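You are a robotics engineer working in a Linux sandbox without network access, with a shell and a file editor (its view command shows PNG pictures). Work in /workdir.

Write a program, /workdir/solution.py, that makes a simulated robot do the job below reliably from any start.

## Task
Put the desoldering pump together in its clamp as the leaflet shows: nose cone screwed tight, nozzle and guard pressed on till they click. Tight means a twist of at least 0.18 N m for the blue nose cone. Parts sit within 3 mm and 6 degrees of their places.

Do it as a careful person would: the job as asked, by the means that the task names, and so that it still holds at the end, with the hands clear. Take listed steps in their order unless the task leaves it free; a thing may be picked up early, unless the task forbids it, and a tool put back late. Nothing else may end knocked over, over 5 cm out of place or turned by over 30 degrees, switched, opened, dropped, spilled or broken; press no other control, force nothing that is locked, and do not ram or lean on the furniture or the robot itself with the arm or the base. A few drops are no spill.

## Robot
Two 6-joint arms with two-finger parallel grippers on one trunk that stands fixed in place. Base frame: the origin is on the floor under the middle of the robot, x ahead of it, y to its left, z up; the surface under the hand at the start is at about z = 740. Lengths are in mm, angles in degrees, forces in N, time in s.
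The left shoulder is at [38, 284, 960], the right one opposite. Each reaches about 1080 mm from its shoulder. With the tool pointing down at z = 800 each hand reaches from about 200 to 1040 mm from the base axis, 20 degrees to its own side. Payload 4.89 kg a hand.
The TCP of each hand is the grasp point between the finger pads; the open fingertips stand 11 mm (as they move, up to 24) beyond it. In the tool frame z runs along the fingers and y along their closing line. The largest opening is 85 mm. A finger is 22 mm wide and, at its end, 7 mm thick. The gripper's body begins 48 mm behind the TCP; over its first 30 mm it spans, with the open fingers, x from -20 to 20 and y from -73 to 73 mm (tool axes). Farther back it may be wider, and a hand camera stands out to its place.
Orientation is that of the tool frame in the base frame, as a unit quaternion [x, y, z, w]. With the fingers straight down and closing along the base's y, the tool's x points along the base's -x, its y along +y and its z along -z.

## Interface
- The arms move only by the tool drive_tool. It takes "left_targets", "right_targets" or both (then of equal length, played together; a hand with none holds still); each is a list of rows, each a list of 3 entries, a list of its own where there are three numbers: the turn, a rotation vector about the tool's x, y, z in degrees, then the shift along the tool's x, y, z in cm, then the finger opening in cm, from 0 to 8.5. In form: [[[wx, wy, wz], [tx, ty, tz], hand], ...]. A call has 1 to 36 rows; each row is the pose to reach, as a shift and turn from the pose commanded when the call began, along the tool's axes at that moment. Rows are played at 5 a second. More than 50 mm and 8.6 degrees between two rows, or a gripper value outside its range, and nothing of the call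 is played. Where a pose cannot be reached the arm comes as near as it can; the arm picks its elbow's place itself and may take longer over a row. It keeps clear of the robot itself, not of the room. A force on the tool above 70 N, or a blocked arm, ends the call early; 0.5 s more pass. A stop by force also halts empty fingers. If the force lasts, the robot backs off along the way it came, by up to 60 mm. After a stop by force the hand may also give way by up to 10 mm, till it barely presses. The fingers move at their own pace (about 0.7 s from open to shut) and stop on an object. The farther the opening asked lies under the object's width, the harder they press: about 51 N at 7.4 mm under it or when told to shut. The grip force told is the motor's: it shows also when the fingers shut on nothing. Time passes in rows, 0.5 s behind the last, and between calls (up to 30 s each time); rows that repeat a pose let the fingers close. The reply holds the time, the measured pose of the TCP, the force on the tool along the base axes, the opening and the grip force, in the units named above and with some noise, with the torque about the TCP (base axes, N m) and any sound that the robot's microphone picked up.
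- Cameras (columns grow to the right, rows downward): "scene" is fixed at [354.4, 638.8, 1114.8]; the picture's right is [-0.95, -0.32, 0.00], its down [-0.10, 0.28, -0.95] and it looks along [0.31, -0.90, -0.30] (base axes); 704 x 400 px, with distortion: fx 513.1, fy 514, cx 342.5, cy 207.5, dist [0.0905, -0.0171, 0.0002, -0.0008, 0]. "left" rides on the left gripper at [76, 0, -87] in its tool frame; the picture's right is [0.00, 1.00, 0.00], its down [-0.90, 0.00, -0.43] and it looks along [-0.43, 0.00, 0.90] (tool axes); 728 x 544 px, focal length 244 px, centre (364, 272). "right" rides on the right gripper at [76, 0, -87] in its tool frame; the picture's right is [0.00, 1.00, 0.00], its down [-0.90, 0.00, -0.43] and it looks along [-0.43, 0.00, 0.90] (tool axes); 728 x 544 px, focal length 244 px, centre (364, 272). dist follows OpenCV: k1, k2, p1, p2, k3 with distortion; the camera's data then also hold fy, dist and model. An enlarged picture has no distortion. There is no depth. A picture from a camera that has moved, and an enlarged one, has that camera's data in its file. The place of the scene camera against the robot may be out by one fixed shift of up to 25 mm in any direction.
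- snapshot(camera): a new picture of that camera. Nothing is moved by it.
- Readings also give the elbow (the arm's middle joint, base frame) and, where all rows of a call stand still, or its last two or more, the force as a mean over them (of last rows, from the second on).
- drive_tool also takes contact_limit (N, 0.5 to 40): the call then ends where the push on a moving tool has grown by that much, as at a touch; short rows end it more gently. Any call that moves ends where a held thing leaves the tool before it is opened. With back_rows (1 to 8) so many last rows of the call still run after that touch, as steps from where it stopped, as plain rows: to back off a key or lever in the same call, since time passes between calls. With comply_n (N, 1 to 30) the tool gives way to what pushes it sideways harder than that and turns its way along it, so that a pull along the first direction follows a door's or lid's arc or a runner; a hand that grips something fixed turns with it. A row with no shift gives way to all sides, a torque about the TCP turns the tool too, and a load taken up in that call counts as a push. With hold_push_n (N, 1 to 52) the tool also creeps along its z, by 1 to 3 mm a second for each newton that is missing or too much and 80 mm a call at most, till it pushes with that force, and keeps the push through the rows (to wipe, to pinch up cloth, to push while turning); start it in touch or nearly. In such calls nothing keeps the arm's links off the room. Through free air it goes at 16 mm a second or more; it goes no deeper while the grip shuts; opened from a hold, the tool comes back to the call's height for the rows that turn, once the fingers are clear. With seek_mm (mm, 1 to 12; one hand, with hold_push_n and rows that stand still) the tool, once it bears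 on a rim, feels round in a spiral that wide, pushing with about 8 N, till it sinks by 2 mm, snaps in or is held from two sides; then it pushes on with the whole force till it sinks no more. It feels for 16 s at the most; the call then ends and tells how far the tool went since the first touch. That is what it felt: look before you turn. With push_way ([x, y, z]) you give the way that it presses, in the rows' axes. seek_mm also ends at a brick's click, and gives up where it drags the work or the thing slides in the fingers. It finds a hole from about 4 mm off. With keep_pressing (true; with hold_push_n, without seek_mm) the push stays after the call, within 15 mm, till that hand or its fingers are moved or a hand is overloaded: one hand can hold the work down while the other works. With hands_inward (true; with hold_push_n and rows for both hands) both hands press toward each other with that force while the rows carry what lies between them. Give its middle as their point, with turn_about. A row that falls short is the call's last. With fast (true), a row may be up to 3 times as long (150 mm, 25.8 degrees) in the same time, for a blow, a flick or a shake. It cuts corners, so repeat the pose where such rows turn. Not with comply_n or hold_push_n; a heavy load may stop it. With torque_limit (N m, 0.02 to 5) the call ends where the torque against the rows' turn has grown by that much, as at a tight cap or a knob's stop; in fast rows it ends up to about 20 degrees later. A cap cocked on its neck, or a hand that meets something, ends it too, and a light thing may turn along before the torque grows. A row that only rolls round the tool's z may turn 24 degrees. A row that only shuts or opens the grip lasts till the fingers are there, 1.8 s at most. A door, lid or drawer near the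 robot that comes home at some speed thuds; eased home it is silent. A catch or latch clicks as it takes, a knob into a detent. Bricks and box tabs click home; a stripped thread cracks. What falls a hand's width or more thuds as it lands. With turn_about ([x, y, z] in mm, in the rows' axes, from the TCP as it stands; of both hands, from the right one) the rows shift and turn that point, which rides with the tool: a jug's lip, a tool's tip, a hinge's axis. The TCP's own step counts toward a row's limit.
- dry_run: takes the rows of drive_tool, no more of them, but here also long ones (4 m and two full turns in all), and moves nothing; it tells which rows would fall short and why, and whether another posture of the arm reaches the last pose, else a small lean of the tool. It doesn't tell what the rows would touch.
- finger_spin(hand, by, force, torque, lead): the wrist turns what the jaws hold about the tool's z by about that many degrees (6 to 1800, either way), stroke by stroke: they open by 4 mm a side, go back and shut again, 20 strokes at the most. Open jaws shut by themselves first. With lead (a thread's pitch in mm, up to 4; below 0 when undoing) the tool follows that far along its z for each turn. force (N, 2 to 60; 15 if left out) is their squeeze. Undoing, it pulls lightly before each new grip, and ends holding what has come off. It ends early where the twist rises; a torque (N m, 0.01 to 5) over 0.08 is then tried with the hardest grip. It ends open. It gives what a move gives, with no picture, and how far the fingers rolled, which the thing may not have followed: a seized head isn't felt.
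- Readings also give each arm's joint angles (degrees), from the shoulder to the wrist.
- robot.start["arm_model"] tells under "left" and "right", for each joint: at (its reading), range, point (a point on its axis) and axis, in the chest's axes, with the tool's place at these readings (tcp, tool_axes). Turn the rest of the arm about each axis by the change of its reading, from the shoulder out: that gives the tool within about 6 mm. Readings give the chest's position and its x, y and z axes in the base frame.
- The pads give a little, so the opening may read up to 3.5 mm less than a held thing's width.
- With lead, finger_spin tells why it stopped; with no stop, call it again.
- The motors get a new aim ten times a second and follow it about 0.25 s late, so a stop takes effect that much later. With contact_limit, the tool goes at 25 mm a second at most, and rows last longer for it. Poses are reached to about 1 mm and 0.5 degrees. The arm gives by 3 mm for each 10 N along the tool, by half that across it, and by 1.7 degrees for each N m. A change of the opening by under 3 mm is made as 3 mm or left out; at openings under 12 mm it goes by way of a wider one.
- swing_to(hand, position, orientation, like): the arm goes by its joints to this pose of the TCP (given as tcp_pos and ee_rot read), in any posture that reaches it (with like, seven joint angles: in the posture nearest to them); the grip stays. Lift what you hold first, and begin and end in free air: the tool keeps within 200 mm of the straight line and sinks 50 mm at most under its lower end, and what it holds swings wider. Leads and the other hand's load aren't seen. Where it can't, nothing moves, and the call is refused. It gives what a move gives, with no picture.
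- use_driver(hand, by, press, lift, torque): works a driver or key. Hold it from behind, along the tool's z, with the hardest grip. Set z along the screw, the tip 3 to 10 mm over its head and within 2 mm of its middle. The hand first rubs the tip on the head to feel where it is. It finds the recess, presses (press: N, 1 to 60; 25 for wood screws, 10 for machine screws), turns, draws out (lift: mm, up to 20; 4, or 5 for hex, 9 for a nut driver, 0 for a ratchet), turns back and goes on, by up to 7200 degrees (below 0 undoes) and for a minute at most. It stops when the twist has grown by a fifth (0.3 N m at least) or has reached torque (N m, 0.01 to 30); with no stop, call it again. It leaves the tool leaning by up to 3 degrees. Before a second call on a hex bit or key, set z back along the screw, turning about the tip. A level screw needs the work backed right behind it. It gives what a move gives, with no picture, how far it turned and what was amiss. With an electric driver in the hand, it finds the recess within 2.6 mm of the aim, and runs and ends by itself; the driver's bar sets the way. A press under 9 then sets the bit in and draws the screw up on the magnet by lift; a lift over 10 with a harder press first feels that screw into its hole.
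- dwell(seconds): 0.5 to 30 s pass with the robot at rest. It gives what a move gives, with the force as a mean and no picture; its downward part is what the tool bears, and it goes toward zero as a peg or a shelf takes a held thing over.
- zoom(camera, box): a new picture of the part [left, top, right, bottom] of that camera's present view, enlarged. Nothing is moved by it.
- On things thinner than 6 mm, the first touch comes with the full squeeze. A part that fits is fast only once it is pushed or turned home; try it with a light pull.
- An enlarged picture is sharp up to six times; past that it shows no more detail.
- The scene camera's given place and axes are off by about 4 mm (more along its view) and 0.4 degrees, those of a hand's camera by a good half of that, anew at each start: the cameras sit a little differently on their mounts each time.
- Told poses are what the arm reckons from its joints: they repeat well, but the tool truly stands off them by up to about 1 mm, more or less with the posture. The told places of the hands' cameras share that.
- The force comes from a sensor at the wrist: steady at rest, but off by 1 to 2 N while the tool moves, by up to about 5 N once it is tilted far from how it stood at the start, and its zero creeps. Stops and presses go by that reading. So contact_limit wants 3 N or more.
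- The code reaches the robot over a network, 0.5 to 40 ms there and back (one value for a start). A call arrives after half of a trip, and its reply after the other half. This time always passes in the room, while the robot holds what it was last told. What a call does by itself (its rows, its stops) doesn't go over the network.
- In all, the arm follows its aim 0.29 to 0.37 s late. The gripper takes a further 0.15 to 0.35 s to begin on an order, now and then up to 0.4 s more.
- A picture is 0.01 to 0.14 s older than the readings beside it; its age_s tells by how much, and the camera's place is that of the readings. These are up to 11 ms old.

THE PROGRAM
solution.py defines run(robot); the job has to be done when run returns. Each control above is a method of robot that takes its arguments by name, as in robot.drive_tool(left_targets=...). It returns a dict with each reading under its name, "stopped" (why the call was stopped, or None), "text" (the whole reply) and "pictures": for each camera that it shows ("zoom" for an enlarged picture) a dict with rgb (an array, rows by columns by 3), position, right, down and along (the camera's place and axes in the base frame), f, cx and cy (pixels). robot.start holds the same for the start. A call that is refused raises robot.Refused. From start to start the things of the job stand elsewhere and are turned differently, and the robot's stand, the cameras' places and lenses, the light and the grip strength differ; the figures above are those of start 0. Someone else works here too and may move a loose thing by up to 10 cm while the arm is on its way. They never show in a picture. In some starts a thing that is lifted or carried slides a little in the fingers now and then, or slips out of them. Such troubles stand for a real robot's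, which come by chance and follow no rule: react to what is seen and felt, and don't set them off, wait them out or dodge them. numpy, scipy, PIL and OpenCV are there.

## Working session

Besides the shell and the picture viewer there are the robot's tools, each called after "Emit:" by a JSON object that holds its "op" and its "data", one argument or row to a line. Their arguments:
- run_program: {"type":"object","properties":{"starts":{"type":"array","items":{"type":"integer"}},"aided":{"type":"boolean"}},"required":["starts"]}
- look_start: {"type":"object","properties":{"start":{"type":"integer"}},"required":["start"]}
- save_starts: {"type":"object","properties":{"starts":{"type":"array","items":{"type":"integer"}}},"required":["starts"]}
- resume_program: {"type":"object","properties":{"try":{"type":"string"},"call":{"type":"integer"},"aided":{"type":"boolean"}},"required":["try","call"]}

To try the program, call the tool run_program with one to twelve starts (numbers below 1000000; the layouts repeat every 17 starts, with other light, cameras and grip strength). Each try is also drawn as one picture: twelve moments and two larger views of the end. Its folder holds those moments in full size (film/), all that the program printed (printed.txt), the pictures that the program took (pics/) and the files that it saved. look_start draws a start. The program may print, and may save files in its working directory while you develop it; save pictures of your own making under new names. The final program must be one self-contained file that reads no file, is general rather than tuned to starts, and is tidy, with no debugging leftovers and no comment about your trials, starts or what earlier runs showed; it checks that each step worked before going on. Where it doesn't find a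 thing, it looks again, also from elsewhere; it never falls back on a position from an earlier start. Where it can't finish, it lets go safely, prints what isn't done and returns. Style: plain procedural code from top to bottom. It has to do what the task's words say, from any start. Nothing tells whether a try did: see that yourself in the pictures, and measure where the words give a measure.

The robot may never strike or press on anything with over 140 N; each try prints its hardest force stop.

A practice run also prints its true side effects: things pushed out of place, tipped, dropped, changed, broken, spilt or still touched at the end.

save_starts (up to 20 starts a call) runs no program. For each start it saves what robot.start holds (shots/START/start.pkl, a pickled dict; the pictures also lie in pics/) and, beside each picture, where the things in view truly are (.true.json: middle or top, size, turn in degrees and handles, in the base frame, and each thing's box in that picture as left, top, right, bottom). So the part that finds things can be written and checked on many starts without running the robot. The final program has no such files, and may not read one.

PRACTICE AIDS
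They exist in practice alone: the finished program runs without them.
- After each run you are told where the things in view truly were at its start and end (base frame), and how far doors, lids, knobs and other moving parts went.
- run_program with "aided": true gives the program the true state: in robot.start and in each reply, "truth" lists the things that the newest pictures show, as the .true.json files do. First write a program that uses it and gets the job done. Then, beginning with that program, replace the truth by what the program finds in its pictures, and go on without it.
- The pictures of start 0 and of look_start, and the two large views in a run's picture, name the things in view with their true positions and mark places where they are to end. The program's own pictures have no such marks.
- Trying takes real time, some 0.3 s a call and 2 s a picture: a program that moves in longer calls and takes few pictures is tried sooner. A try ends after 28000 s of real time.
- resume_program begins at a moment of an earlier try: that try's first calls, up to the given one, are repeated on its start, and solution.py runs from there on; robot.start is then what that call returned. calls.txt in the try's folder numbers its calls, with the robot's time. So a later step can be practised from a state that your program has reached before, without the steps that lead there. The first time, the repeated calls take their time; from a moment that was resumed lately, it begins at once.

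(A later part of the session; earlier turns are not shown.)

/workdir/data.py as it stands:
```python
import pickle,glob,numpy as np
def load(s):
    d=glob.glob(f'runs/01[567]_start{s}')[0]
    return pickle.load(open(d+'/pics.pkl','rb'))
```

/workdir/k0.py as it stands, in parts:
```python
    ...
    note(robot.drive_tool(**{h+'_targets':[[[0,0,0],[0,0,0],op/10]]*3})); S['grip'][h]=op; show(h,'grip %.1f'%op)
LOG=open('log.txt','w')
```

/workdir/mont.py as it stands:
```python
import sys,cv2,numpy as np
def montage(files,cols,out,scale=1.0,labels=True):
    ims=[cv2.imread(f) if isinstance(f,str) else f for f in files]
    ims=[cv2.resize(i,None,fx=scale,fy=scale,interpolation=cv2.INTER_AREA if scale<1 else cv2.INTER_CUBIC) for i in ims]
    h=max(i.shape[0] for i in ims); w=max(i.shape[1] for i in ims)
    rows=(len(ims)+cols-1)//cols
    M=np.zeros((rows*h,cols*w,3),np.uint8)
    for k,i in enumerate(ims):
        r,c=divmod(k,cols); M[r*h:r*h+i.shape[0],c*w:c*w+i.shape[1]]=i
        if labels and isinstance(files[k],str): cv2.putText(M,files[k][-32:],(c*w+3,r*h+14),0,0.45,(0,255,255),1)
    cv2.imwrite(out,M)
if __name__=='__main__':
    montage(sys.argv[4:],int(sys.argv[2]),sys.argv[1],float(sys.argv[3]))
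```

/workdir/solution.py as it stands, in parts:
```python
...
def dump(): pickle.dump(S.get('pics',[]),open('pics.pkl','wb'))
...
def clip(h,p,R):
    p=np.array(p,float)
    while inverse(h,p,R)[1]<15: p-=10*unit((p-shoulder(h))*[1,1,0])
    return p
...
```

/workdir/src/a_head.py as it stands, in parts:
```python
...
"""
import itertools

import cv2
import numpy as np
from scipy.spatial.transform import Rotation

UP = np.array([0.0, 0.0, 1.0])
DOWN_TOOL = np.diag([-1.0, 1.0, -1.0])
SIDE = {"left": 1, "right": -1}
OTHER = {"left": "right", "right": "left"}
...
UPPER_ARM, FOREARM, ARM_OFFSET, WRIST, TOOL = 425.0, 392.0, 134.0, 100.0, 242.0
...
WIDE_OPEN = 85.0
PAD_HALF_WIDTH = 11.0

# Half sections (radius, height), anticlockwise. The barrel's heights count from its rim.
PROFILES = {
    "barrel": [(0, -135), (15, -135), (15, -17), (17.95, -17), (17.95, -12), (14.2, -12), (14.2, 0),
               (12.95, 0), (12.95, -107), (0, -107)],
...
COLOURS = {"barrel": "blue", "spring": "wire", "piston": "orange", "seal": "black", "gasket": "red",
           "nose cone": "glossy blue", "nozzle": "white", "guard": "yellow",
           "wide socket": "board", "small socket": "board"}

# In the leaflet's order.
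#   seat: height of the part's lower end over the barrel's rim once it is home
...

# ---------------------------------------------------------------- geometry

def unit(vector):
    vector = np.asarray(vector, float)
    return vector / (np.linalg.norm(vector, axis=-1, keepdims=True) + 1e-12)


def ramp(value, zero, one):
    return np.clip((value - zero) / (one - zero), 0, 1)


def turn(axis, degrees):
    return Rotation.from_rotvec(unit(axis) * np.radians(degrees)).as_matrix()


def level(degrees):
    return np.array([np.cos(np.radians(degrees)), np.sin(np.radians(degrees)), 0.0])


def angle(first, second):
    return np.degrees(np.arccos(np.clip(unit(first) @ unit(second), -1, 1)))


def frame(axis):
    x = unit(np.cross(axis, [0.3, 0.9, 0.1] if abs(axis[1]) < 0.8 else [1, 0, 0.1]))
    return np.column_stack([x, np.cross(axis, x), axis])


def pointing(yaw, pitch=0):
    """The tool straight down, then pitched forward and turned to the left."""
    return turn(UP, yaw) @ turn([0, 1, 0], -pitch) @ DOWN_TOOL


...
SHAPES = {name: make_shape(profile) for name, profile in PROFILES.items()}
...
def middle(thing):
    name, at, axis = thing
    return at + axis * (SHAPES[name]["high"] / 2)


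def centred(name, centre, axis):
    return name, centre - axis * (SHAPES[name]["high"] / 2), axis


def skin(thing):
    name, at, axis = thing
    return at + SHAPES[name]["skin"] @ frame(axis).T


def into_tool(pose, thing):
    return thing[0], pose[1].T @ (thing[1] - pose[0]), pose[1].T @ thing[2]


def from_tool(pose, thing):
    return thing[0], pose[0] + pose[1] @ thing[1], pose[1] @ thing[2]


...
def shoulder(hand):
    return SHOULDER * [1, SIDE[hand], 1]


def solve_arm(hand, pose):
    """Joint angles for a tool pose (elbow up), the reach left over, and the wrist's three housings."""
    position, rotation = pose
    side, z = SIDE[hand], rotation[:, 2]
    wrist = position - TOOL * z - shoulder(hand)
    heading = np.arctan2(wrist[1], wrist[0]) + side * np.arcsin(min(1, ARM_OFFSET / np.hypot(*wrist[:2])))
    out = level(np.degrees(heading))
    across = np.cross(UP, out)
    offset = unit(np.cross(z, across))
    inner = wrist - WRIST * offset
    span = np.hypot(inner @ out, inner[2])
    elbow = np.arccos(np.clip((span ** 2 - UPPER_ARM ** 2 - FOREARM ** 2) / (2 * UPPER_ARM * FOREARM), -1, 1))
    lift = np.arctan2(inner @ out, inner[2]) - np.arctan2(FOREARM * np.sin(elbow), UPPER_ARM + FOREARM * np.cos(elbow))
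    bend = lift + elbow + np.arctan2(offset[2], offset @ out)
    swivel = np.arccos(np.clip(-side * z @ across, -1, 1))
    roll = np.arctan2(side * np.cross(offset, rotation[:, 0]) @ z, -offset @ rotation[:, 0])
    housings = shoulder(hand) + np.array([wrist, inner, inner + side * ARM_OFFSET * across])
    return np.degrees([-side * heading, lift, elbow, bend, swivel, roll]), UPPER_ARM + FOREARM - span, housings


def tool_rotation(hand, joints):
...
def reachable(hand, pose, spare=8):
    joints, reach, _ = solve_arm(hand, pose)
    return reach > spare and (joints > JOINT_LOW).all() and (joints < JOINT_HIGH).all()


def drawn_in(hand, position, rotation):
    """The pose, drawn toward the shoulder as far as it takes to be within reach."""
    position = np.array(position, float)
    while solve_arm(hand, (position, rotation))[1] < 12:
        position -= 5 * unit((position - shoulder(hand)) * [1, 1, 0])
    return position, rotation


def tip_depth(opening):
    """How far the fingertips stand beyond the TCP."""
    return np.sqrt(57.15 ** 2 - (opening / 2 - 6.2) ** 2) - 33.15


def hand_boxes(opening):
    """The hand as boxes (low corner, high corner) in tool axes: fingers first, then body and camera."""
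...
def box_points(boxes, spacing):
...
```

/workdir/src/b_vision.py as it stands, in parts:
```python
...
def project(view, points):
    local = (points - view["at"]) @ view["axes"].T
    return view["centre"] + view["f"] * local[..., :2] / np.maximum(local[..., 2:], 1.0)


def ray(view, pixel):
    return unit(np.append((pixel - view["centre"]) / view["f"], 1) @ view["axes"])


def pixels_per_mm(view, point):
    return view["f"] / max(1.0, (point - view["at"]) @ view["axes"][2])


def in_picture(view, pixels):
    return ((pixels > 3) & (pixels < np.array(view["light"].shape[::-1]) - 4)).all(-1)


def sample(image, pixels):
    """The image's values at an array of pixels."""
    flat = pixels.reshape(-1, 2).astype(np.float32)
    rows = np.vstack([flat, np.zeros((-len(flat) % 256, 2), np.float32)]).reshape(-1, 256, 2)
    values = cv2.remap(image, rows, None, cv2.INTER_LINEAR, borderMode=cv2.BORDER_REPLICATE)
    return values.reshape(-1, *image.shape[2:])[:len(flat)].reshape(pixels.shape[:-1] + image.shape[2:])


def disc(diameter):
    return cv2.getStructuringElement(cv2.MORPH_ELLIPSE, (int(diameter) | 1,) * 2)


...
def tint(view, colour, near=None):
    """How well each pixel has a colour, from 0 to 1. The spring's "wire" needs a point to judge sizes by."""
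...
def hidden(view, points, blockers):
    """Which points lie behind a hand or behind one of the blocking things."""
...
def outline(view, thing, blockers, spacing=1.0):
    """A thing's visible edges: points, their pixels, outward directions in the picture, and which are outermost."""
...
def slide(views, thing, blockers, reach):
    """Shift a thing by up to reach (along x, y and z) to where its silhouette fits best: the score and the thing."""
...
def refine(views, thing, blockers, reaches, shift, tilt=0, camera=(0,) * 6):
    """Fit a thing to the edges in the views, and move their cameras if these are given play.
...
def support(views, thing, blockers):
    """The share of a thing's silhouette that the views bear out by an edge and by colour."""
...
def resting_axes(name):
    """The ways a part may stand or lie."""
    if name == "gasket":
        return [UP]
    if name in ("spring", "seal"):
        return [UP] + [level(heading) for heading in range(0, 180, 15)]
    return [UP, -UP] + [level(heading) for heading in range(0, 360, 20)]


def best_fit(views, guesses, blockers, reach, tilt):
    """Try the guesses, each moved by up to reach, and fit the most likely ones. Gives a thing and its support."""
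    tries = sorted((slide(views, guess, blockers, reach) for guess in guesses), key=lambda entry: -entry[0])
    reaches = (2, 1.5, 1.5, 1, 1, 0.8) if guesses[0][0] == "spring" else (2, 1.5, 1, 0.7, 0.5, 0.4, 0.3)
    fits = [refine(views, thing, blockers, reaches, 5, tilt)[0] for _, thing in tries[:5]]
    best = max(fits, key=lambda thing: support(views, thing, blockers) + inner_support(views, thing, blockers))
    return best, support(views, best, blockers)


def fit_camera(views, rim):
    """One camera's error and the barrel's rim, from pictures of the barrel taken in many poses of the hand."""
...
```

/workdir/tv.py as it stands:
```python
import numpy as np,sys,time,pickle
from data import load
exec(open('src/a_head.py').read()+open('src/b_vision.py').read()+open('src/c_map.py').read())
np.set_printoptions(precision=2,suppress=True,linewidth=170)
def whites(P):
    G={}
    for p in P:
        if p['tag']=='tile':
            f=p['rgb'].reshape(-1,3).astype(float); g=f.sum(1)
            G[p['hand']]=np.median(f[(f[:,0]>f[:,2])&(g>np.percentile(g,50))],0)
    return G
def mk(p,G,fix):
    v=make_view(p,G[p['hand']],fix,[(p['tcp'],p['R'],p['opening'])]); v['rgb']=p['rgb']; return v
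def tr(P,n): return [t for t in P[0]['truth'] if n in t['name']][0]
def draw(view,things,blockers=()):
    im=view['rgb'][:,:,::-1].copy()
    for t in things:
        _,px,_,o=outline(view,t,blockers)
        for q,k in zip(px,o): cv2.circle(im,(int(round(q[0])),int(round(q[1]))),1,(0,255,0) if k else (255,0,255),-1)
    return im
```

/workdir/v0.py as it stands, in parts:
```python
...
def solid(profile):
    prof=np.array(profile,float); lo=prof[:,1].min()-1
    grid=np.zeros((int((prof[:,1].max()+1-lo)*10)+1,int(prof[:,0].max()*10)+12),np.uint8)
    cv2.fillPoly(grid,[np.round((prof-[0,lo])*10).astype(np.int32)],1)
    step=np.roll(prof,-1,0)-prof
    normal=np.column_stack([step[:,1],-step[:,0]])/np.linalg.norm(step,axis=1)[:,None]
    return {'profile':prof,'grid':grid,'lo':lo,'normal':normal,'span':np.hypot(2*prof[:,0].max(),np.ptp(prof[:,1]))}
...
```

```bash
cd /workdir && python3 - <<'E'
s=open('src/a_head.py').read()
a=s.index("# In the leaflet's order."); b=s.index("# ---------------------------------------------------------------- geometry")
s=s[:a]+'''# The parts in the leaflet's order. Heights on the barrel are those of the part's lower end over the rim.
#   zone, width: the stretch of the part that the pads hold, and how thick it is there
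#   squeeze: how far under that width the fingers are told to close
#   floor: how far down the part the fingers may come without meeting the barrel
#   base: the piece that it is centred on; entry: the height at which it reaches the top of the stack
#   aim: the height that it is lowered to; caught: it is on its way in if it gets below this; seat: its place
PARTS = {
    "spring": {"zone": (78, 93), "width": 21.5, "squeeze": 3, "floor": 79,
               "base": "barrel", "entry": 0, "aim": -77, "caught": -45, "seat": -106.5},
    "piston": {"zone": (30, 45), "width": 10.0, "squeeze": 5, "floor": 32,
               "base": "barrel", "entry": 0, "aim": -29, "caught": -20, "seat": -30.0},
    "seal": {"zone": (0, 9), "width": 24.0, "squeeze": 2, "floor": -4,
             "base": "piston", "entry": 17, "aim": 13, "caught": 18, "seat": -2.0},
    "gasket": {"zone": (0, 4), "width": 36.8, "squeeze": 3, "floor": -3,
               "base": "barrel", "entry": 15, "aim": -11.5, "caught": -5, "seat": -12.0},
    "nose cone": {"zone": (0, 24), "width": 36.8, "squeeze": 4, "floor": 5,
                  "base": "barrel", "entry": 15, "aim": -5, "caught": -0.8, "seat": -8.0},
    "nozzle": {"zone": (8, 17.7), "width": 12.4, "squeeze": 8, "floor": 9.2,
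               "base": "nose cone", "entry": 36, "aim": 31, "caught": 37.5, "seat": 28.0},
    "guard": {"zone": (0, 25), "width": 17.9, "squeeze": 8, "floor": 3,
              "base": "nose cone", "entry": 58, "aim": 36, "caught": 43, "seat": 36.5},
}
THREAD_PITCH = 2.0
TIGHTENING_TORQUE = 0.30

TABLE, RIM = 740.0, 887.0
CLAMP_SIZE, CLAMP_TOP = (116, 96), 752.0
CLAMP_COLUMNS = ((45, 816.0), (24, 832.0))
BOARD_SIZE, BOARD_TOP = (150, 130), 750.0
# The holders on each of the two boards: shape, place in the board's axes, the part it carries and how high.
HOLDERS = ([("wide socket", 35, 30, "piston", 2), ("peg", -35, 30, "spring", 0),
            ("post", -35, -32, "seal", 8), ("ribs", 35, -32, "gasket", 8)],
           [("small socket", -35, -32, "nozzle", 4)])

# Maps of the table have cells of 1 mm, rows along x and columns along y.
MAP_CORNER, MAP_SIZE = np.array([300.0, -700.0]), (900, 1400)


class Setback(Exception):
    """A step did not go as planned, and is to be taken up again from what is then seen."""


'''+s[b:]
a=s.index("def drawn_in("); b=s.index("def tip_depth(")
s=s[:a]+'''def within_reach(hand, pose, pivot):
    """The pose, leaned toward the shoulder about a pivot as far as the arm needs it."""
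    position, rotation = pose
    lean = turn(np.cross(pivot - shoulder(hand), UP), 1.5)
    for _ in range(30):
        if solve_arm(hand, (position, rotation))[1] < 14:
            position, rotation = pivot + lean @ (position - pivot), lean @ rotation
    return position, rotation


def heading(vector):
    return np.degrees(np.arctan2(vector[1], vector[0]))


'''+s[b:]
s=s.replace('''    heading = np.arctan2(wrist[1], wrist[0]) + side * np.arcsin(min(1, ARM_OFFSET / np.hypot(*wrist[:2])))
    out = level(np.degrees(heading))''','''    swing = np.arctan2(wrist[1], wrist[0]) + side * np.arcsin(min(1, ARM_OFFSET / np.hypot(*wrist[:2])))
    out = level(np.degrees(swing))''').replace("[-side * heading, lift","[-side * swing, lift")
s=s.replace("PAD_HALF_WIDTH = 11.0\n","PAD_HALF_WIDTH = 11.0\nHOUSING_RADIUS = 62.0\nCAMERA_PLACE, CAMERA_TILT = np.array([76.0, 0.0, -87.0]), 25.5\nPICTURE_HALF, FOCAL_LENGTH = np.array([364.0, 272.0]), 244.0\n")
s=s.replace("import itertools\n","import functools\nimport itertools\n").replace("from scipy.spatial.transform","from scipy.spatial.distance import cdist\nfrom scipy.spatial.transform")
s+='''

@functools.lru_cache(maxsize=None)
def finger_points(opening):
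    return box_points(hand_boxes(opening)[:4] , 3.5)


@functools.lru_cache(maxsize=None)
def hand_points(opening, spacing=11):
    return box_points(hand_boxes(opening), spacing)
'''.replace("[:4] ,","[:4],")
open('src/a_head.py','w').write(s)

s=open('src/b_vision.py').read()
s=s.replace("[level(heading) for heading in range(0, 180, 15)]","[level(way) for way in range(0, 180, 15)]").replace("[level(heading) for heading in range(0, 360, 20)]","[level(way) for way in range(0, 360, 20)]")
s=s.replace("fits = [refine(views, thing, blockers, reaches, 5, tilt)[0] for _, thing in tries[:5]]","fits = [refine(views, thing, blockers, reaches, np.clip(reach, 0.2, 5), tilt)[0] for _, thing in tries[:5]]")
open('src/b_vision.py','w').write(s)
E
cat > src/c_map.py <<'E'

# ---------------------------------------------------------------- the table as a whole

def map_points(height, step=1):
    x, y = np.meshgrid(np.arange(0, MAP_SIZE[0], step), np.arange(0, MAP_SIZE[1], step), indexing="ij")
    return np.dstack([x + MAP_CORNER[0], y + MAP_CORNER[1], np.full(x.shape, height)])


def cells(points):
    index = np.clip(points[..., :2] - MAP_CORNER + 0.5, 0, np.subtract(MAP_SIZE, 1)).astype(int)
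    return index[..., 0], index[..., 1]


def rectangle(centre, yaw, size):
    """The cells of a map that a rectangle covers."""
    corners = np.array([(-1, -1), (-1, 1), (1, 1), (1, -1)]) * size / 2 @ turn(UP, yaw)[:2, :2].T + centre
    return cv2.fillPoly(np.zeros(MAP_SIZE, np.uint8), [np.column_stack(cells(corners)[::-1]).astype(np.int32)], 1) > 0


def circle(centre, radius):
    row, column = cells(centre)
    return cv2.circle(np.zeros(MAP_SIZE, np.uint8), (int(column), int(row)), radius, 1, -1) > 0


def mean_tint(views, colour, points):
    """A colour's share at the points, as a mean over the views that show them."""
    total, count = 0.0, 0.01
    for view in views:
        pixels = project(view, points)
        seen = in_picture(view, pixels)
        total, count = total + seen * sample(tint(view, colour), pixels), count + seen
    return (total / count).astype(np.float32)


def spot_barrel(views):
    """Where a blue column stands on a dark foot with bare table round it: the score and the column's rim."""
    places = map_points(CLAMP_TOP, 4)
    column = np.mean([mean_tint(views, "blue", places + UP * height) for height in (75, 90, 105, 120)], 0)
    foot, around = [cv2.filter2D(mean_tint(views, colour, places), -1, ring / ring.sum())
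                    for colour, ring in (("black", disc(24) * 1.0), ("wood", disc(46) - np.pad(disc(38), 4) * 1.0))]
    scores = cv2.GaussianBlur(column, (0, 0), 2) * foot * around
    best = np.unravel_index(scores.argmax(), scores.shape)
    return scores[best], places[best] + UP * (RIM - CLAMP_TOP)


def fit_rectangle(field, size, centre, reach):
    """Fit a rectangle round a bright patch of a map: the score, its centre and its turn."""
    along = np.linspace(-0.9, 0.9, 19)
    border = np.vstack([np.column_stack([along, 0 * along + side])[:, ::flip] for side in (-1, 1) for flip in (-1, 1)])
    inward = -border * (abs(border) == 1)
    border, yaw = border * size / 2, 0.0
    for reach, span, band in ((reach, 90, 5), (3, 4, 2)):
        steps = np.linspace(-reach, reach, 13)
        shifts = centre - MAP_CORNER + np.stack(np.meshgrid(steps, steps), -1).reshape(-1, 1, 2)
        smooth, tries = cv2.GaussianBlur(field, (0, 0), band / 1.5).T.copy(), []
        for trial in yaw + np.linspace(-span, span, 49):
            within, without = [sample(smooth, shifts + (border + side * inward) @ turn(UP, trial)[:2, :2].T)
                               for side in (band, -band)]
            scores = (within - without).mean(1)
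            tries.append((scores.max(), shifts[scores.argmax(), 0] + MAP_CORNER, trial))
        score, centre, yaw = max(tries, key=lambda entry: entry[0])
    return score, centre, yaw


def make_board(kind, centre, yaw):
    """A board with its holders, each under the name of the part that it carries."""
    places = [np.r_[centre, BOARD_TOP] + turn(UP, yaw) @ [x, y, 0] for _, x, y, _, _ in HOLDERS[kind]]
    return {"kind": kind, "centre": centre, "yaw": yaw,
            "holders": {part: (shape, place, UP) for (shape, _, _, part, _), place in zip(HOLDERS[kind], places)},
            "rests": {part: place + UP * height for (_, _, _, part, height), place in zip(HOLDERS[kind], places)}}


def board_evidence(views, board, earlier):
    """What speaks for a reading of a board: its socket's edge, parts on their holders, and where it lay before."""
    socket, edges = next(iter(board["holders"].values())), [0.0]
    shifts = np.array(list(itertools.product(range(-2, 3), repeat=2)))[:, None]
    for view in views:
        points, pixels, outward, _ = outline(view, socket, ())
        outer = np.linalg.norm((points - socket[1])[:, :2], axis=1) > SHAPES[socket[0]]["radius"] - 1
        if outer.sum() > 60:
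            image = np.dstack([view["light"], tint(view, "board")])
            within, without = [sample(image, shifts + (pixels + side * outward)[outer]) for side in (-1.5, 1.5)]
            steps = np.minimum(abs(within - without)[..., 0], 0.2) * within[..., 1] * without[..., 1]
            edges.append(steps.mean(1).max())
    parts = sum(mean_tint(views, COLOURS[part], skin((part, place, UP))[::7]).mean()
                for part, place in board["rests"].items() if part != "spring")
    memory = sum(np.cos(np.radians(old["yaw"] - board["yaw"])) for old in earlier
                 if old["kind"] == board["kind"] and np.linalg.norm(old["centre"] - board["centre"]) < 130)
    return 5 * max(edges) + parts + memory


def find_boards(views, earlier):
    """The boards in the views. One that has not moved keeps its earlier, closer measurements."""
    field, readings = mean_tint(views, "board", map_points(BOARD_TOP)), []
    for _ in HOLDERS:
        share = cv2.blur(field, (141, 141))
        start = np.unravel_index(share.argmax(), share.shape) + MAP_CORNER
        score, centre, yaw = fit_rectangle(field, BOARD_SIZE, start, 18)
        field[rectangle(centre, yaw, np.add(BOARD_SIZE, 8))] = 0
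        if score > 0.25:
            boards = [make_board(kind, centre, way) for kind in range(len(HOLDERS)) for way in (yaw, yaw + 180)]
            readings.append([(board_evidence(views, board, earlier), board) for board in boards])
    choices = [choice for choice in itertools.product(*readings)
               if len({board["kind"] for _, board in choice}) == len(choice)]
    best = max(choices, key=lambda choice: sum(evidence for evidence, _ in choice))
    return [next((old for old in earlier if np.linalg.norm(old["centre"] - board["centre"]) < 4
                  and angle(level(old["yaw"]), level(board["yaw"])) < 3), board) for _, board in best]


def map_ground(views, rim, boards):
    """The heights of table, boards, clamp, cloth and leaflet, and the cells where bare table was seen."""
    points = map_points(TABLE, 3)
    wood, cloth, other = [np.zeros(points.shape[:2], bool) for _ in range(3)]
    for view in views:
        pixels = project(view, points)
        seen = in_picture(view, pixels) & ~hidden(view, points.reshape(-1, 3), ()).reshape(wood.shape)
        wooden = sample(tint(view, "wood"), pixels) > 0.5
        wood |= seen & wooden
        seen &= sample(barrel_mask(view, rim, 30), pixels) == 0
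        cloth |= seen & (sample(tint(view, "cloth"), pixels) > 0.5)
        other |= seen & ~wooden
    _, centre, yaw = fit_rectangle(1 - mean_tint(views, "wood", map_points(CLAMP_TOP)), CLAMP_SIZE, rim[:2], 3)
    clamp = rectangle(centre, yaw, np.add(CLAMP_SIZE, 3))
    other &= ~rectangle(centre, yaw, np.add(CLAMP_SIZE, 30))[::3, ::3]
    cloth, other = [cv2.morphologyEx(cv2.morphologyEx(mask.astype(np.uint8), cv2.MORPH_CLOSE, disc(5)),
                                     cv2.MORPH_OPEN, disc(19)) for mask in (cloth & ~wood, other)]
    paper = other > cv2.dilate(cloth, disc(15))
    slope = np.minimum(1.5 * 3 * np.maximum.accumulate(paper, 0).cumsum(0), 270)
    clutter = np.maximum(slope, 100 * cv2.dilate(cloth, disc(7))).astype(np.float32)
    ground = TABLE + cv2.resize(cv2.dilate(clutter, disc(7)), None, fx=3, fy=3)[:MAP_SIZE[0], :MAP_SIZE[1]]
    raised = [(rectangle(board["centre"], board["yaw"], np.add(BOARD_SIZE, 4)), BOARD_TOP) for board in boards]
    for area, top in raised + [(clamp, CLAMP_TOP)] + [(circle(rim, radius), top) for radius, top in CLAMP_COLUMNS]:
        ground[area] = np.maximum(ground[area], top)
    return ground, np.kron(wood, np.ones((3, 3), bool))[:MAP_SIZE[0], :MAP_SIZE[1]] & (ground == TABLE)


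def barrel_mask(view, rim, radius):
    ends = np.round(project(view, np.array([rim + UP * 40, rim - UP * 135]))).astype(int).tolist()
    width = min(1000, int(2 * radius * pixels_per_mm(view, rim)) + 1)
    return cv2.line(np.zeros(view["light"].shape, np.uint8), *ends, 1, width)


def resting_guesses(name, point, sight, floor):
    """A part in each way it may rest on a floor, with its middle on a line of sight."""
    shape, guesses = SHAPES[name], []
    for axis in resting_axes(name):
        height = floor + (shape["high"] / 2 if axis[2] else shape["radius"])
        guesses.append(centred(name, point + sight * (height - point[2]) / sight[2], axis))
    return guesses


def spot_part(views, name, rim):
    """Patches of a part's colour and size, the most likely one first. Each comes as a list of guesses."""
    shape, patches = SHAPES[name], []
    least, most = sorted([np.pi * shape["radius"] ** 2, 2 * shape["radius"] * shape["high"]])
    for view in views:
        strength = tint(view, COLOURS[name], view["at"] + view["axes"][2] * 400)
        mask = (strength > (0.25 if name == "spring" else 0.6)) & (barrel_mask(view, rim, 17) == 0)
        _, labels, stats, centres = cv2.connectedComponentsWithStats(mask.astype(np.uint8))
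        for label in np.flatnonzero(stats[:, cv2.CC_STAT_AREA] > 15)[1:]:
            sight = ray(view, centres[label])
            place = view["at"] + sight * (BOARD_TOP - view["at"][2]) / min(sight[2], -0.1)
            area = stats[label, cv2.CC_STAT_AREA] / pixels_per_mm(view, place) ** 2
            if 0.15 * least < area < 2.5 * most and sight[2] < -0.3 and not hidden(view, place[None], ())[0]:
                patch = (labels == label).astype(np.uint8)
                around = cv2.dilate(patch, disc(25)) > cv2.dilate(patch, disc(9))
                ground = max(tint(view, "wood")[around].mean(), 0.7 * (np.linalg.norm((place - rim)[:2]) < 75))
                patches.append((min(1, area / (0.6 * least)) * (0.2 + ground) * strength[patch > 0].mean(), view, place, sight))
    spots = []
    for likelihood, view, place, sight in sorted(patches, key=lambda entry: -entry[0])[:6]:
        guesses = resting_guesses(name, place, sight, BOARD_TOP)
        score = max(slide([view], guess, (), (8, 8, 0))[0] for guess in guesses[:2] + guesses[2::2])
        spots.append((likelihood * score, guesses))
    return [guesses for _, guesses in sorted(spots, key=lambda entry: -entry[0])]
E
cat > t5.py <<'E'
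from tv import *
from multiprocessing import Pool
from mont import montage
TAG={'spring':'spring','orange':'piston','seal':'seal','gasket':'gasket','cone':'nose cone','white':'nozzle','guard':'guard'}
FIX=pickle.load(open('fix.pkl','rb'))
def one(s):
    P=load(s); G=whites(P)
    vs=[mk(p,G,FIX[s][p['hand']][0]) for p in P if p['tag']=='tile']
    B=np.array([*tr(P,'barrel')['centre'][:2],887.])
    t=time.time(); sc,rim=spot_barrel(vs); txt='%d barrel %.2f %s'%(s,sc,rim-B)
    bs=find_boards(vs,[])
    for b in bs:
        T=tr(P,'piston rest' if b['kind']==0 else 'nozzle rest')
        txt+=' | %d %s %.1f'%(b['kind'],b['centre']-T['centre'][:2],(b['yaw']-T['yaw']+180)%360-180)
    g,bare=map_ground(vs,B,bs)
    txt+=' %.1fs '%(time.time()-t); t=time.time()
    for tag,name in TAG.items():
        c=np.array(tr(P,tag)['centre']); sp=spot_part(vs,name,B)
        d=[min(np.linalg.norm((middle(q)-c)[:2]) for q in gs) for gs in sp]
        good=[i for i,x in enumerate(d) if x<25]
        txt+=' %s:%s'%(name[:3],'#%d d%.0f'%(good[0],d[good[0]]) if good else 'NONE')
    im=cv2.applyColorMap(np.clip(np.sqrt(g-740)*15,0,255).astype(np.uint8),cv2.COLORMAP_TURBO); im[bare]=200
    return txt+' %.1fs'%(time.time()-t),im
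if __name__=='__main__':
    cv2.setNumThreads(1)
    R=Pool(2).map(one,list(FIX)); print('\n'.join(t for t,_ in R)); montage([i for _,i in R][-20:],4,'v/a.png',0.3)
E
time python3 t5.py; python3 - <<'E'
exec(open('/workdir/k0.py').read().replace("LOG=open('log.txt','w')",""))
inv,fw=inverse,forward
exec(open('/workdir/src/a_head.py').read())
for h in SIDE:
    for y,p in((30,20),(-70,60),(120,-25)):
        R=pointing(y,p); q=solve_arm(h,(np.array([650,30,900.]),R))[0]
        print(abs(q-inv(h,np.array([650,30,900.]),R)[0]).max().round(6),abs(tool_rotation(h,q)-R).max().round(6),end=' | ')
E
```

```text
34 barrel 0.67 [2. 6. 0.] | 1 [-1.   0.5] 0.2 | 0 [ 0. -1.] 0.2 1.7s  spr:#0 d7 pis:#0 d2 sea:#0 d1 gas:#0 d3 nos:#0 d1 noz:#0 d1 gua:#0 d1 3.6s
35 barrel 0.61 [1. 4. 0.] | 1 [ 1.  -1.5] -0.4 | 0 [-0.5 -2. ] -0.2 1.6s  spr:NONE pis:#0 d1 sea:#0 d1 gas:#0 d2 nos:#0 d0 noz:#0 d1 gua:#0 d1 3.6s
36 barrel 0.70 [0. 0. 0.] | 1 [-1.  1.] 0.3 | 0 [-0.5 -1. ] 0.2 1.5s  spr:#1 d10 pis:#0 d1 sea:#0 d1 gas:#0 d2 nos:#0 d4 noz:#0 d2 gua:#0 d2 2.9s
37 barrel 0.65 [ 2. -2.  0.] | 1 [ 1.  -0.5] 0.6 | 0 [ 0.5 -1. ] 0.1 1.5s  spr:#5 d5 pis:#0 d2 sea:#0 d1 gas:#0 d2 nos:#0 d1 noz:#0 d1 gua:#0 d1 3.1s
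38 barrel 0.72 [3. 3. 0.] | 1 [1.5 1.5] 0.5 | 0 [-1.5  1. ] -0.1 1.7s  spr:#0 d11 pis:#0 d1 sea:#0 d1 gas:#0 d5 nos:#0 d2 noz:#0 d1 gua:#0 d1 3.3s
39 barrel 0.70 [ 0. -3.  0.] | 1 [ 1.5 -1.5] -179.6 | 0 [ 1.5 -2.5] -0.3 1.7s  spr:#0 d2 pis:#0 d2 sea:#0 d1 gas:#0 d1 nos:#0 d1 noz:#0 d1 gua:#0 d0 3.2s
40 barrel 0.70 [-4.  3.  0.] | 0 [0. 0.] -0.2 | 1 [-4.   0.5] 0.2 1.5s  spr:#1 d23 pis:#0 d3 sea:#0 d2 gas:#0 d4 nos:#0 d2 noz:#0 d8 gua:#0 d2 2.5s
41 barrel 0.58 [-2.  2.  0.] | 1 [ 0. -1.] 0.2 | 0 [-1.  -0.5] -0.5 1.7s  spr:#0 d3 pis:#0 d1 sea:#0 d2 gas:#0 d3 nos:#0 d1 noz:#0 d0 gua:#0 d2 3.2s
42 barrel 0.70 [0. 4. 0.] | 0 [-1.5  0. ] 0.4 | 1 [0. 1.] -0.3 1.3s  spr:#0 d2 pis:#0 d2 sea:#0 d0 gas:#0 d5 nos:#0 d1 noz:#0 d1 gua:#0 d1 3.3s
43 barrel 0.70 [ 2. -2.  0.] | 1 [-0.5 -1.5] 0.7 | 0 [-0.5 -3. ] 0.7 1.5s  spr:#0 d10 pis:#0 d3 sea:#0 d0 gas:#0 d2 nos:#0 d2 noz:#0 d1 gua:#0 d0 3.4s
44 barrel 0.68 [-2. -1.  0.] | 0 [-1.  0.] -0.1 | 1 [-1.   1.5] 0.3 1.7s  spr:NONE pis:#0 d2 sea:#0 d0 gas:#0 d7 nos:#0 d2 noz:#0 d1 gua:#0 d1 2.6s
45 barrel 0.62 [-5. -1.  0.] | 0 [-1.5 -1. ] -0.2 | 1 [-1.5 -1. ] 0.1 1.6s  spr:#1 d4 pis:#0 d2 sea:#0 d1 gas:#0 d6 nos:#0 d2 noz:#0 d1 gua:#0 d1 2.5s
46 barrel 0.66 [-1.  0.  0.] | 1 [1. 0.] -0.1 | 0 [-1.   0.5] 0.4 1.7s  spr:#0 d3 pis:#0 d1 sea:#0 d1 gas:#0 d3 nos:#0 d0 noz:#0 d1 gua:#0 d1 3.5s
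47 barrel 0.40 [-10.  -7.   0.] | 1 [-4.  0.] 1.0 | 0 [-4.  -1.5] 0.6 1.5s  spr:#0 d4 pis:#0 d4 sea:#1 d2 gas:#0 d6 nos:#0 d2 noz:#0 d2 gua:#0 d1 2.1s
48 barrel 0.65 [-5.  2.  0.] | 0 [-2.5 -1.5] -0.1 | 1 [-3.  1.] 0.2 1.7s  spr:#0 d11 pis:#0 d10 sea:#0 d1 gas:#0 d5 nos:#0 d3 noz:#0 d1 gua:#0 d2 2.4s
49 barrel 0.71 [ 0. -1.  0.] | 0 [ 0.5 -1. ] 0.0 | 1 [ 0.  -0.5] -0.2 1.7s  spr:#0 d15 pis:#0 d3 sea:#0 d1 gas:#0 d3 nos:#0 d2 noz:#0 d2 gua:#0 d1 2.2s
50 barrel 0.75 [2. 0. 0.] | 1 [0.5 0. ] -0.2 | 0 [-0.5 -2. ] -0.2 1.7s  spr:#0 d13 pis:#0 d5 sea:#0 d1 gas:#0 d4 nos:#0 d1 noz:#0 d1 gua:#0 d0 3.0s
51 barrel 0.66 [-2. -2.  0.] | 1 [-0.5  0.5] 0.4 | 0 [ 0.  -0.5] -0.2 1.6s  spr:#4 d6 pis:#0 d1 sea:#0 d0 gas:#0 d1 nos:#0 d1 noz:#0 d1 gua:#0 d0 3.4s
52 barrel 0.63 [1. 0. 0.] | 1 [0.  0.5] -0.4 | 0 [ 0.  -1.5] -0.2 1.7s  spr:NONE pis:#0 d1 sea:#0 d1 gas:#0 d1 nos:#0 d2 noz:#0 d1 gua:#0 d1 2.0s
54 barrel 0.63 [ 2. -2.  0.] | 1 [-0.5 -2.5] 0.2 | 0 [ 0.5 -1. ] -0.1 1.1s  spr:#1 d5 pis:#0 d2 sea:#0 d1 gas:#0 d1 nos:#0 d2 noz:#0 d0 gua:#0 d4 3.0s
55 barrel 0.64 [-1. -1.  0.] | 1 [0.5 1. ] 0.5 | 0 [-2.  -0.5] -0.1 1.4s  spr:NONE pis:#0 d1 sea:#0 d1 gas:#0 d1 nos:#0 d1 noz:#0 d3 gua:#0 d1 2.8s
57 barrel 0.67 [0. 3. 0.] | 1 [-1.  1.] 0.4 | 0 [1.5 0.5] -0.6 1.8s  spr:#0 d9 pis:#0 d2 sea:#0 d1 gas:#0 d1 nos:#0 d2 noz:#0 d1 gua:#0 d1 3.4s
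59 barrel 0.64 [0. 0. 0.] | 0 [-0.5 -1.5] 0.4 | 1 [1. 0.] -0.2 1.7s  spr:NONE pis:#0 d3 sea:#0 d1 gas:#0 d2 nos:#0 d1 noz:#0 d2 gua:#0 d2 3.0s
60 barrel 0.65 [-2. -2.  0.] | 0 [ 0. -1.] 0.3 | 1 [-0.5 -0.5] 0.7 1.4s  spr:#1 d9 pis:#0 d5 sea:#0 d0 gas:#0 d0 nos:#0 d2 noz:#0 d0 gua:#0 d0 3.0s
62 barrel 0.67 [-1.  3.  0.] | 1 [ 0.  -0.5] -0.1 | 0 [-0.5  0. ] -0.6 1.4s  spr:#2 d5 pis:#0 d0 sea:#0 d1 gas:#0 d1 nos:#0 d2 noz:#0 d0 gua:#0 d0 2.9s
65 barrel 0.61 [-1.  2.  0.] | 1 [-0.5  0. ] 0.1 | 0 [ 0.5 -0.5] -0.1 1.3s  spr:#1 d2 pis:#0 d5 sea:#0 d0 gas:#0 d2 nos:#0 d2 noz:#0 d0 gua:#0 d1 3.0s
0.0 0.0 | 0.0 0.0 | 0.0 0.0 | 0.0 0.0 | 0.0 0.0 | 0.0 0.0 | 
real	1m5.488s
user	1m55.506s
sys	0m5.091s
```

View /workdir/v/a.png

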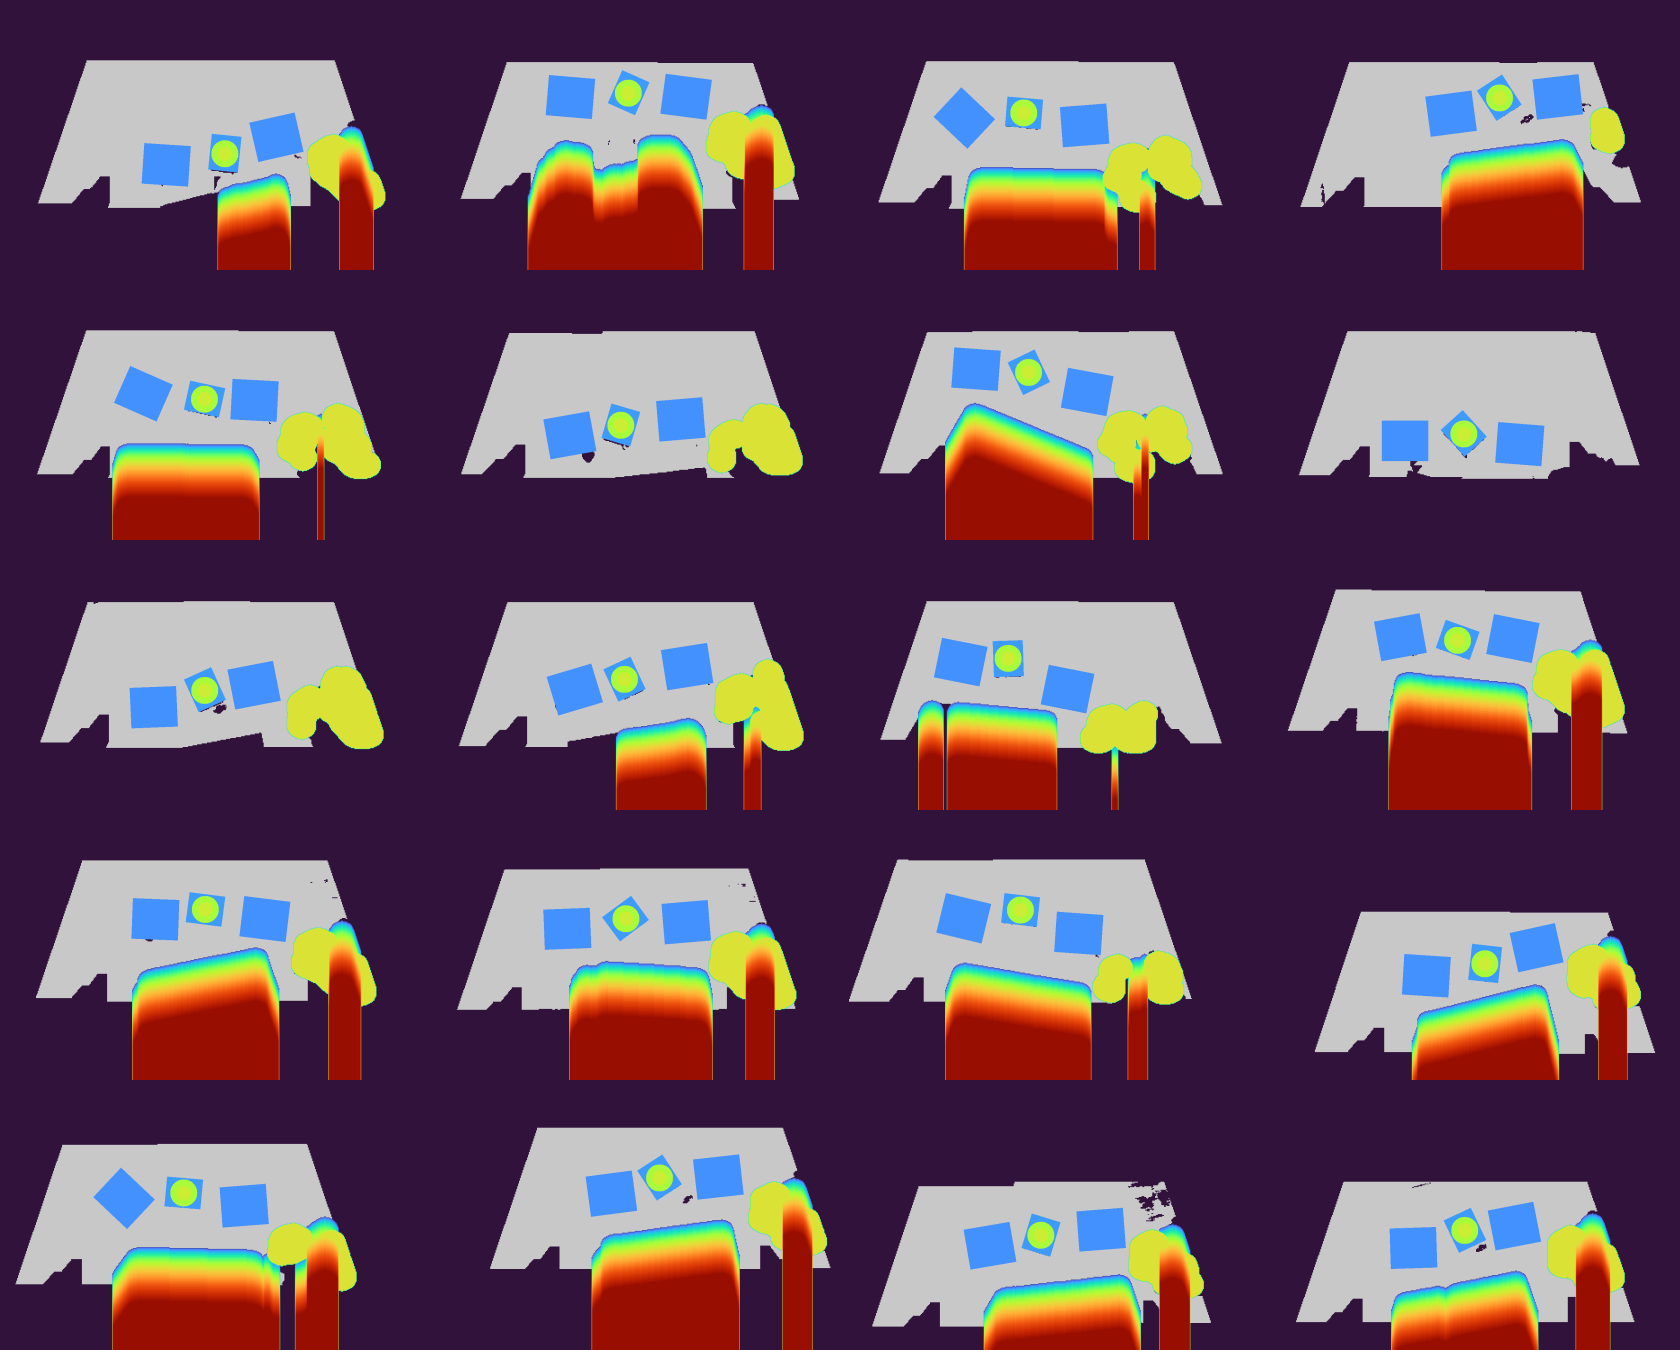

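```bash
cd /workdir && python3 - <<'E'
s=open('src/c_map.py').read()
s=s.replace('''    cloth, other = [cv2.morphologyEx(cv2.morphologyEx(mask.astype(np.uint8), cv2.MORPH_CLOSE, disc(5)),
                                     cv2.MORPH_OPEN, disc(19)) for mask in (cloth & ~wood, other)]
    paper = other > cv2.dilate(cloth, disc(15))
''','''    cloth = solid(solid(cloth & ~wood, disc(5), disc(15)), disc(25), disc(21))
    paper = solid(other & ~cloth, disc(5), np.ones((5, 31), np.uint8))
    paper = solid(paper, np.ones((1, 61), np.uint8), disc(1))
''').replace("100 * cv2.dilate(cloth, disc(7))","100 * cv2.dilate(cloth.astype(np.uint8), disc(7))")
s=s.replace('''def map_ground(''','''def solid(mask, closing, opening):
    """A mask with its gaps filled and its specks removed."""
    closed = cv2.morphologyEx(mask.astype(np.uint8), cv2.MORPH_CLOSE, closing)
    return cv2.morphologyEx(closed, cv2.MORPH_OPEN, opening) > 0


def map_ground(''')
s=s.replace('''        outer = np.linalg.norm((points - socket[1])[:, :2], axis=1) > SHAPES[socket[0]]["radius"] - 1
        if outer.sum() > 60:
            image = np.dstack([view["light"], tint(view, "board")])
            within, without = [sample(image, shifts + (pixels + side * outward)[outer]) for side in (-1.5, 1.5)]
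            steps = np.minimum(abs(within - without)[..., 0], 0.2) * within[..., 1] * without[..., 1]
            edges.append(steps.mean(1).max())
''','''        bore = np.linalg.norm((points - socket[1])[:, :2], axis=1) < SHAPES[socket[0]]["radius"] - 1
        if len(points) > 80:
            image = np.dstack([view["light"], tint(view, "board")])
            within, without = [sample(image, shifts + pixels + side * outward) for side in (-1.5, 1.5)]
            steps = np.minimum(abs(within - without)[..., 0], 0.2) * within[..., 1] * np.maximum(without[..., 1], bore)
            edges.append(steps.mean(1).max())
''').replace("return 5 * max(edges)","return 10 * max(edges)")
open('src/c_map.py','w').write(s)
E
cat > src/d_move.py <<'E'

# ---------------------------------------------------------------- moving

def hand_pose(world, hand):
    reply = world["reply"]
    return np.array(reply[hand + "_tcp_pos"], float), Rotation.from_quat(reply[hand + "_ee_rot"]).as_matrix()


def between(start, goal, share):
    twist = Rotation.from_matrix(start[1].T @ goal[1]).as_rotvec()
    return start[0] + share * (goal[0] - start[0]), start[1] @ Rotation.from_rotvec(share * twist).as_matrix()


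def turn_between(first, second):
    return np.degrees(Rotation.from_matrix(first.T @ second).magnitude())


def shifted(pose, shift):
    return pose[0] + shift, pose[1]


def backed_off(pose, distance):
    return shifted(pose, -distance * pose[1][:, 2])


def drive(world, hand, poses, **options):
    """Play a list of poses on one hand, with the opening last asked of it. Tells whether the move ran through."""
    for first in range(0, len(poses), 36):
        position, rotation = world["aim"][hand]
        batch = poses[first:first + 36]
        rows = [[Rotation.from_matrix(rotation.T @ axes).as_rotvec(degrees=True).tolist(),
                 (rotation.T @ (place - position) / 10).tolist(), world["opening"][hand] / 10] for place, axes in batch]
        world["reply"] = world["robot"].drive_tool(**{hand + "_targets": rows}, **options)
        reached = hand_pose(world, hand)
        # Every move lands a little off its aim, so the reckoned aim follows the readings only in part.
        arrived = np.linalg.norm(reached[0] - batch[-1][0]) < 1.5 and turn_between(reached[1], batch[-1][1]) < 1.2
        world["aim"][hand] = between(batch[-1], reached, 0.3) if arrived and not world["reply"]["stopped"] else reached
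        if world["reply"]["stopped"]:
            return False
    return True


def move(world, hand, goal, step=30.0, **options):
    """Move along a straight line, and stand still for one more row."""
    start = world["aim"][hand]
    count = int(max(np.linalg.norm(goal[0] - start[0]) / step, turn_between(start[1], goal[1]) / 7)) + 1
    return drive(world, hand, [between(start, goal, min(1, (k + 1) / count)) for k in range(count + 1)], **options)


def set_fingers(world, hand, opening):
    if opening != world["opening"][hand]:
        world["opening"][hand] = float(opening)
        drive(world, hand, [world["aim"][hand]] * 3)


def gripping(world, hand):
    reply = world["reply"]
    return reply[hand + "_gripper_force"] > 4 and reply[hand + "_opening"] > world["opening"][hand] + 0.5


def stack(world):
    """The barrel and what has been fitted to it, as far as it shows."""
    fitted = [(name, world["rim"] + offset, UP) for name, offset in world["fitted"].items() if name != "spring"]
    return [("barrel", world["rim"], UP)] + fitted


def surroundings(world, name=None):
    """All turned things on the table but the named part."""
    holders = [holder for board in world["boards"] for holder in board["holders"].values()]
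    return holders + [part for other, part in world["parts"].items() if other != name]


def height_map(world, things):
    heights = world["ground"].copy()
    for thing in things:
        points = skin(thing)
        np.maximum.at(heights, cells(points), points[:, 2])
    return heights


def hand_hull(hand, pose, opening, spacing):
    """Points on a hand and on its wrist."""
    ball = unit(box_points([((-1, -1, -1), (1, 1, 1))], spacing / 40)) * HOUSING_RADIUS
    housings = solve_arm(hand, pose)[2][:, None] + ball
    return np.vstack([pose[0] + hand_points(round(opening), spacing) @ pose[1].T, housings.reshape(-1, 3)])


def headroom(world, hand, pose, heights):
    """How far a hand, and what it holds, would be above the heights."""
    points = hand_hull(hand, pose, world["reply"][hand + "_opening"], 14)
    if world["held"][hand]:
        points = np.vstack([points, skin(from_tool(pose, world["held"][hand]))[::20]])
    return (points[:, 2] - heights[cells(points)]).min()


def elbow_room(world, hand, pose):
    """How far a hand would be from the other one."""
    other = OTHER[hand]
    return cdist(hand_hull(hand, pose, WIDE_OPEN, 30), hand_hull(other, hand_pose(world, other), WIDE_OPEN, 30)).min()


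def sweep(hand, start, goal):
    """Poses from one pose to another: the TCP goes straight and the tool turns as the joints would turn it."""
    first, last = solve_arm(hand, start)[0], solve_arm(hand, goal)[0]
    turns = [tool_rotation(hand, joints) for joints in np.linspace(first, last, 13)]
    turning = 12 * max(turn_between(*pair) for pair in zip(turns, turns[1:]))
    count = int(max(np.linalg.norm(goal[0] - start[0]) / 35, turning / 7.5)) + 1
    return [(start[0] + share * (goal[0] - start[0]), tool_rotation(hand, first + share * (last - first)))
            for share in np.arange(1, count + 1) / count]


def travel(world, hand, goal):
    """Go to a pose: directly if the way is clear, else up, across and down again."""
    heights = cv2.dilate(height_map(world, surroundings(world) + stack(world)), disc(17))
    start = world["aim"][hand]
    room = min(25, elbow_room(world, hand, start) - 1)
    for cruise in (0, 880, 920, 960, 1000, 1040, 1080, 1130):
        first, last = [within_reach(hand, shifted(end, UP * (cruise - end[0][2])), end[0]) if cruise > end[0][2] else end
                       for end in (start, goal)]
        across = sweep(hand, first, last)
        poses = (sweep(hand, start, first) if first is not start else []) + across
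        poses += sweep(hand, last, goal) if last is not goal else []
        if (all(headroom(world, hand, pose, heights) > 8 for pose in [first] + across)
                and all(reachable(hand, pose, 2) and elbow_room(world, hand, pose) > room for pose in poses)):
            if not drive(world, hand, poses + [goal]):
                raise Setback(f"the {hand} hand was stopped on its way: {world['reply']['stopped']}")
            if np.linalg.norm(hand_pose(world, hand)[0] - goal[0]) > 8:
                raise Setback(f"the {hand} hand fell short of its goal")
            return
    raise Setback(f"no clear way for the {hand} hand")


def park(world, hand):
    place = np.array([520.0, world["rim"][1] + 390 * SIDE[hand], 1070.0])
    if np.linalg.norm(hand_pose(world, hand)[0] - place) > 60:
        travel(world, hand, (place, DOWN_TOOL))


# ---------------------------------------------------------------- looking

def look(world, hand, point, size):
    """An enlarged picture from a hand's camera, centred on a point and about size high there."""
    position, rotation = hand_pose(world, hand)
    x, y, z = turn([0, 1, 0], CAMERA_TILT) @ (rotation.T @ (point - position) - CAMERA_PLACE)
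    half = np.clip(FOCAL_LENGTH * size / 2 / max(z, 1), 45.5, 270) * PICTURE_HALF / PICTURE_HALF[1]
    centre = np.clip(PICTURE_HALF + FOCAL_LENGTH * np.array([y, -x]) / max(z, 1), half, 2 * PICTURE_HALF - half)
    box = np.r_[centre - half, centre + half].astype(int).tolist()
    picture = world["robot"].zoom(camera=hand, box=box)["pictures"]["zoom"]
    if hand not in world["white"]:
        pixels = picture["rgb"].reshape(-1, 3).astype(float)
        warm = pixels[pixels[:, 0] >= np.minimum(pixels[:, 2], np.median(pixels[:, 0]))]
        world["white"][hand] = np.median(warm[warm.sum(1) >= np.median(warm.sum(1))], 0)
    hands = [(*hand_pose(world, each), world["reply"][each + "_opening"]) for each in SIDE]
    return make_view(picture, world["white"][hand], world["fix"][hand], hands)


def facing(point, yaw, pitch, distance):
    """The pose in which a hand's camera looks straight at a point."""
    rotation = pointing(yaw, pitch)
    sight = rotation @ turn([0, 1, 0], -CAMERA_TILT)[:, 2]
    return point - distance * sight - rotation @ CAMERA_PLACE, rotation


def camera_place(pose):
    return pose[0] + pose[1] @ CAMERA_PLACE


def viewpoint(world, hand, points, blockers, pitch, distance, other_eye):
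    """A free pose from which a hand sees the points well, and from another side than another eye does."""
    heights = cv2.dilate(height_map(world, surroundings(world) + stack(world)), disc(17))
    other, target, choices = OTHER[hand], points.mean(0), []
    hands = [(*hand_pose(world, other), world["reply"][other + "_opening"])]
    for yaw, further in itertools.product(range(-120, 121, 15), (0, 60)):
        pose = within_reach(hand, facing(target, yaw, pitch, distance + further), target)
        if reachable(hand, pose) and headroom(world, hand, pose, heights) > 25 and elbow_room(world, hand, pose) > 35:
            sight = unit(camera_place(pose) - target)
            line = target + np.arange(40, 250, 10)[:, None] * sight
            seen = (~hidden({"at": camera_place(pose), "hands": hands}, points, blockers)).mean()
            seen *= (line[:, 2] > world["ground"][cells(line)]).all()
            apart = 0 if other_eye is None else np.linalg.norm(np.cross(sight, unit(other_eye - target)))
            effort = abs(yaw + 50 * SIDE[hand]) / 500 + further / 400 + np.linalg.norm(pose[0] - hand_pose(world, hand)[0]) / 4000
            choices.append((1.5 * seen + 1.5 * apart - effort, pose))
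    if not choices:
        raise Setback(f"the {hand} hand has no place to look from")
    return max(choices, key=lambda entry: entry[0])[1]


def overview(world, centre):
    """A picture from each hand of the table round a place."""
    targets = {hand: np.array([centre[0], centre[1] + 160 * SIDE[hand], TABLE]) for hand in SIDE}
    poses = {hand: within_reach(hand, (targets[hand] + [20, 0, 320], DOWN_TOOL), targets[hand]) for hand in SIDE}
    for hand in sorted(SIDE, key=lambda hand: -elbow_room(world, hand, poses[hand])):
        world["opening"][hand] = world["opening"][hand] if world["held"][hand] else WIDE_OPEN
        travel(world, hand, poses[hand])
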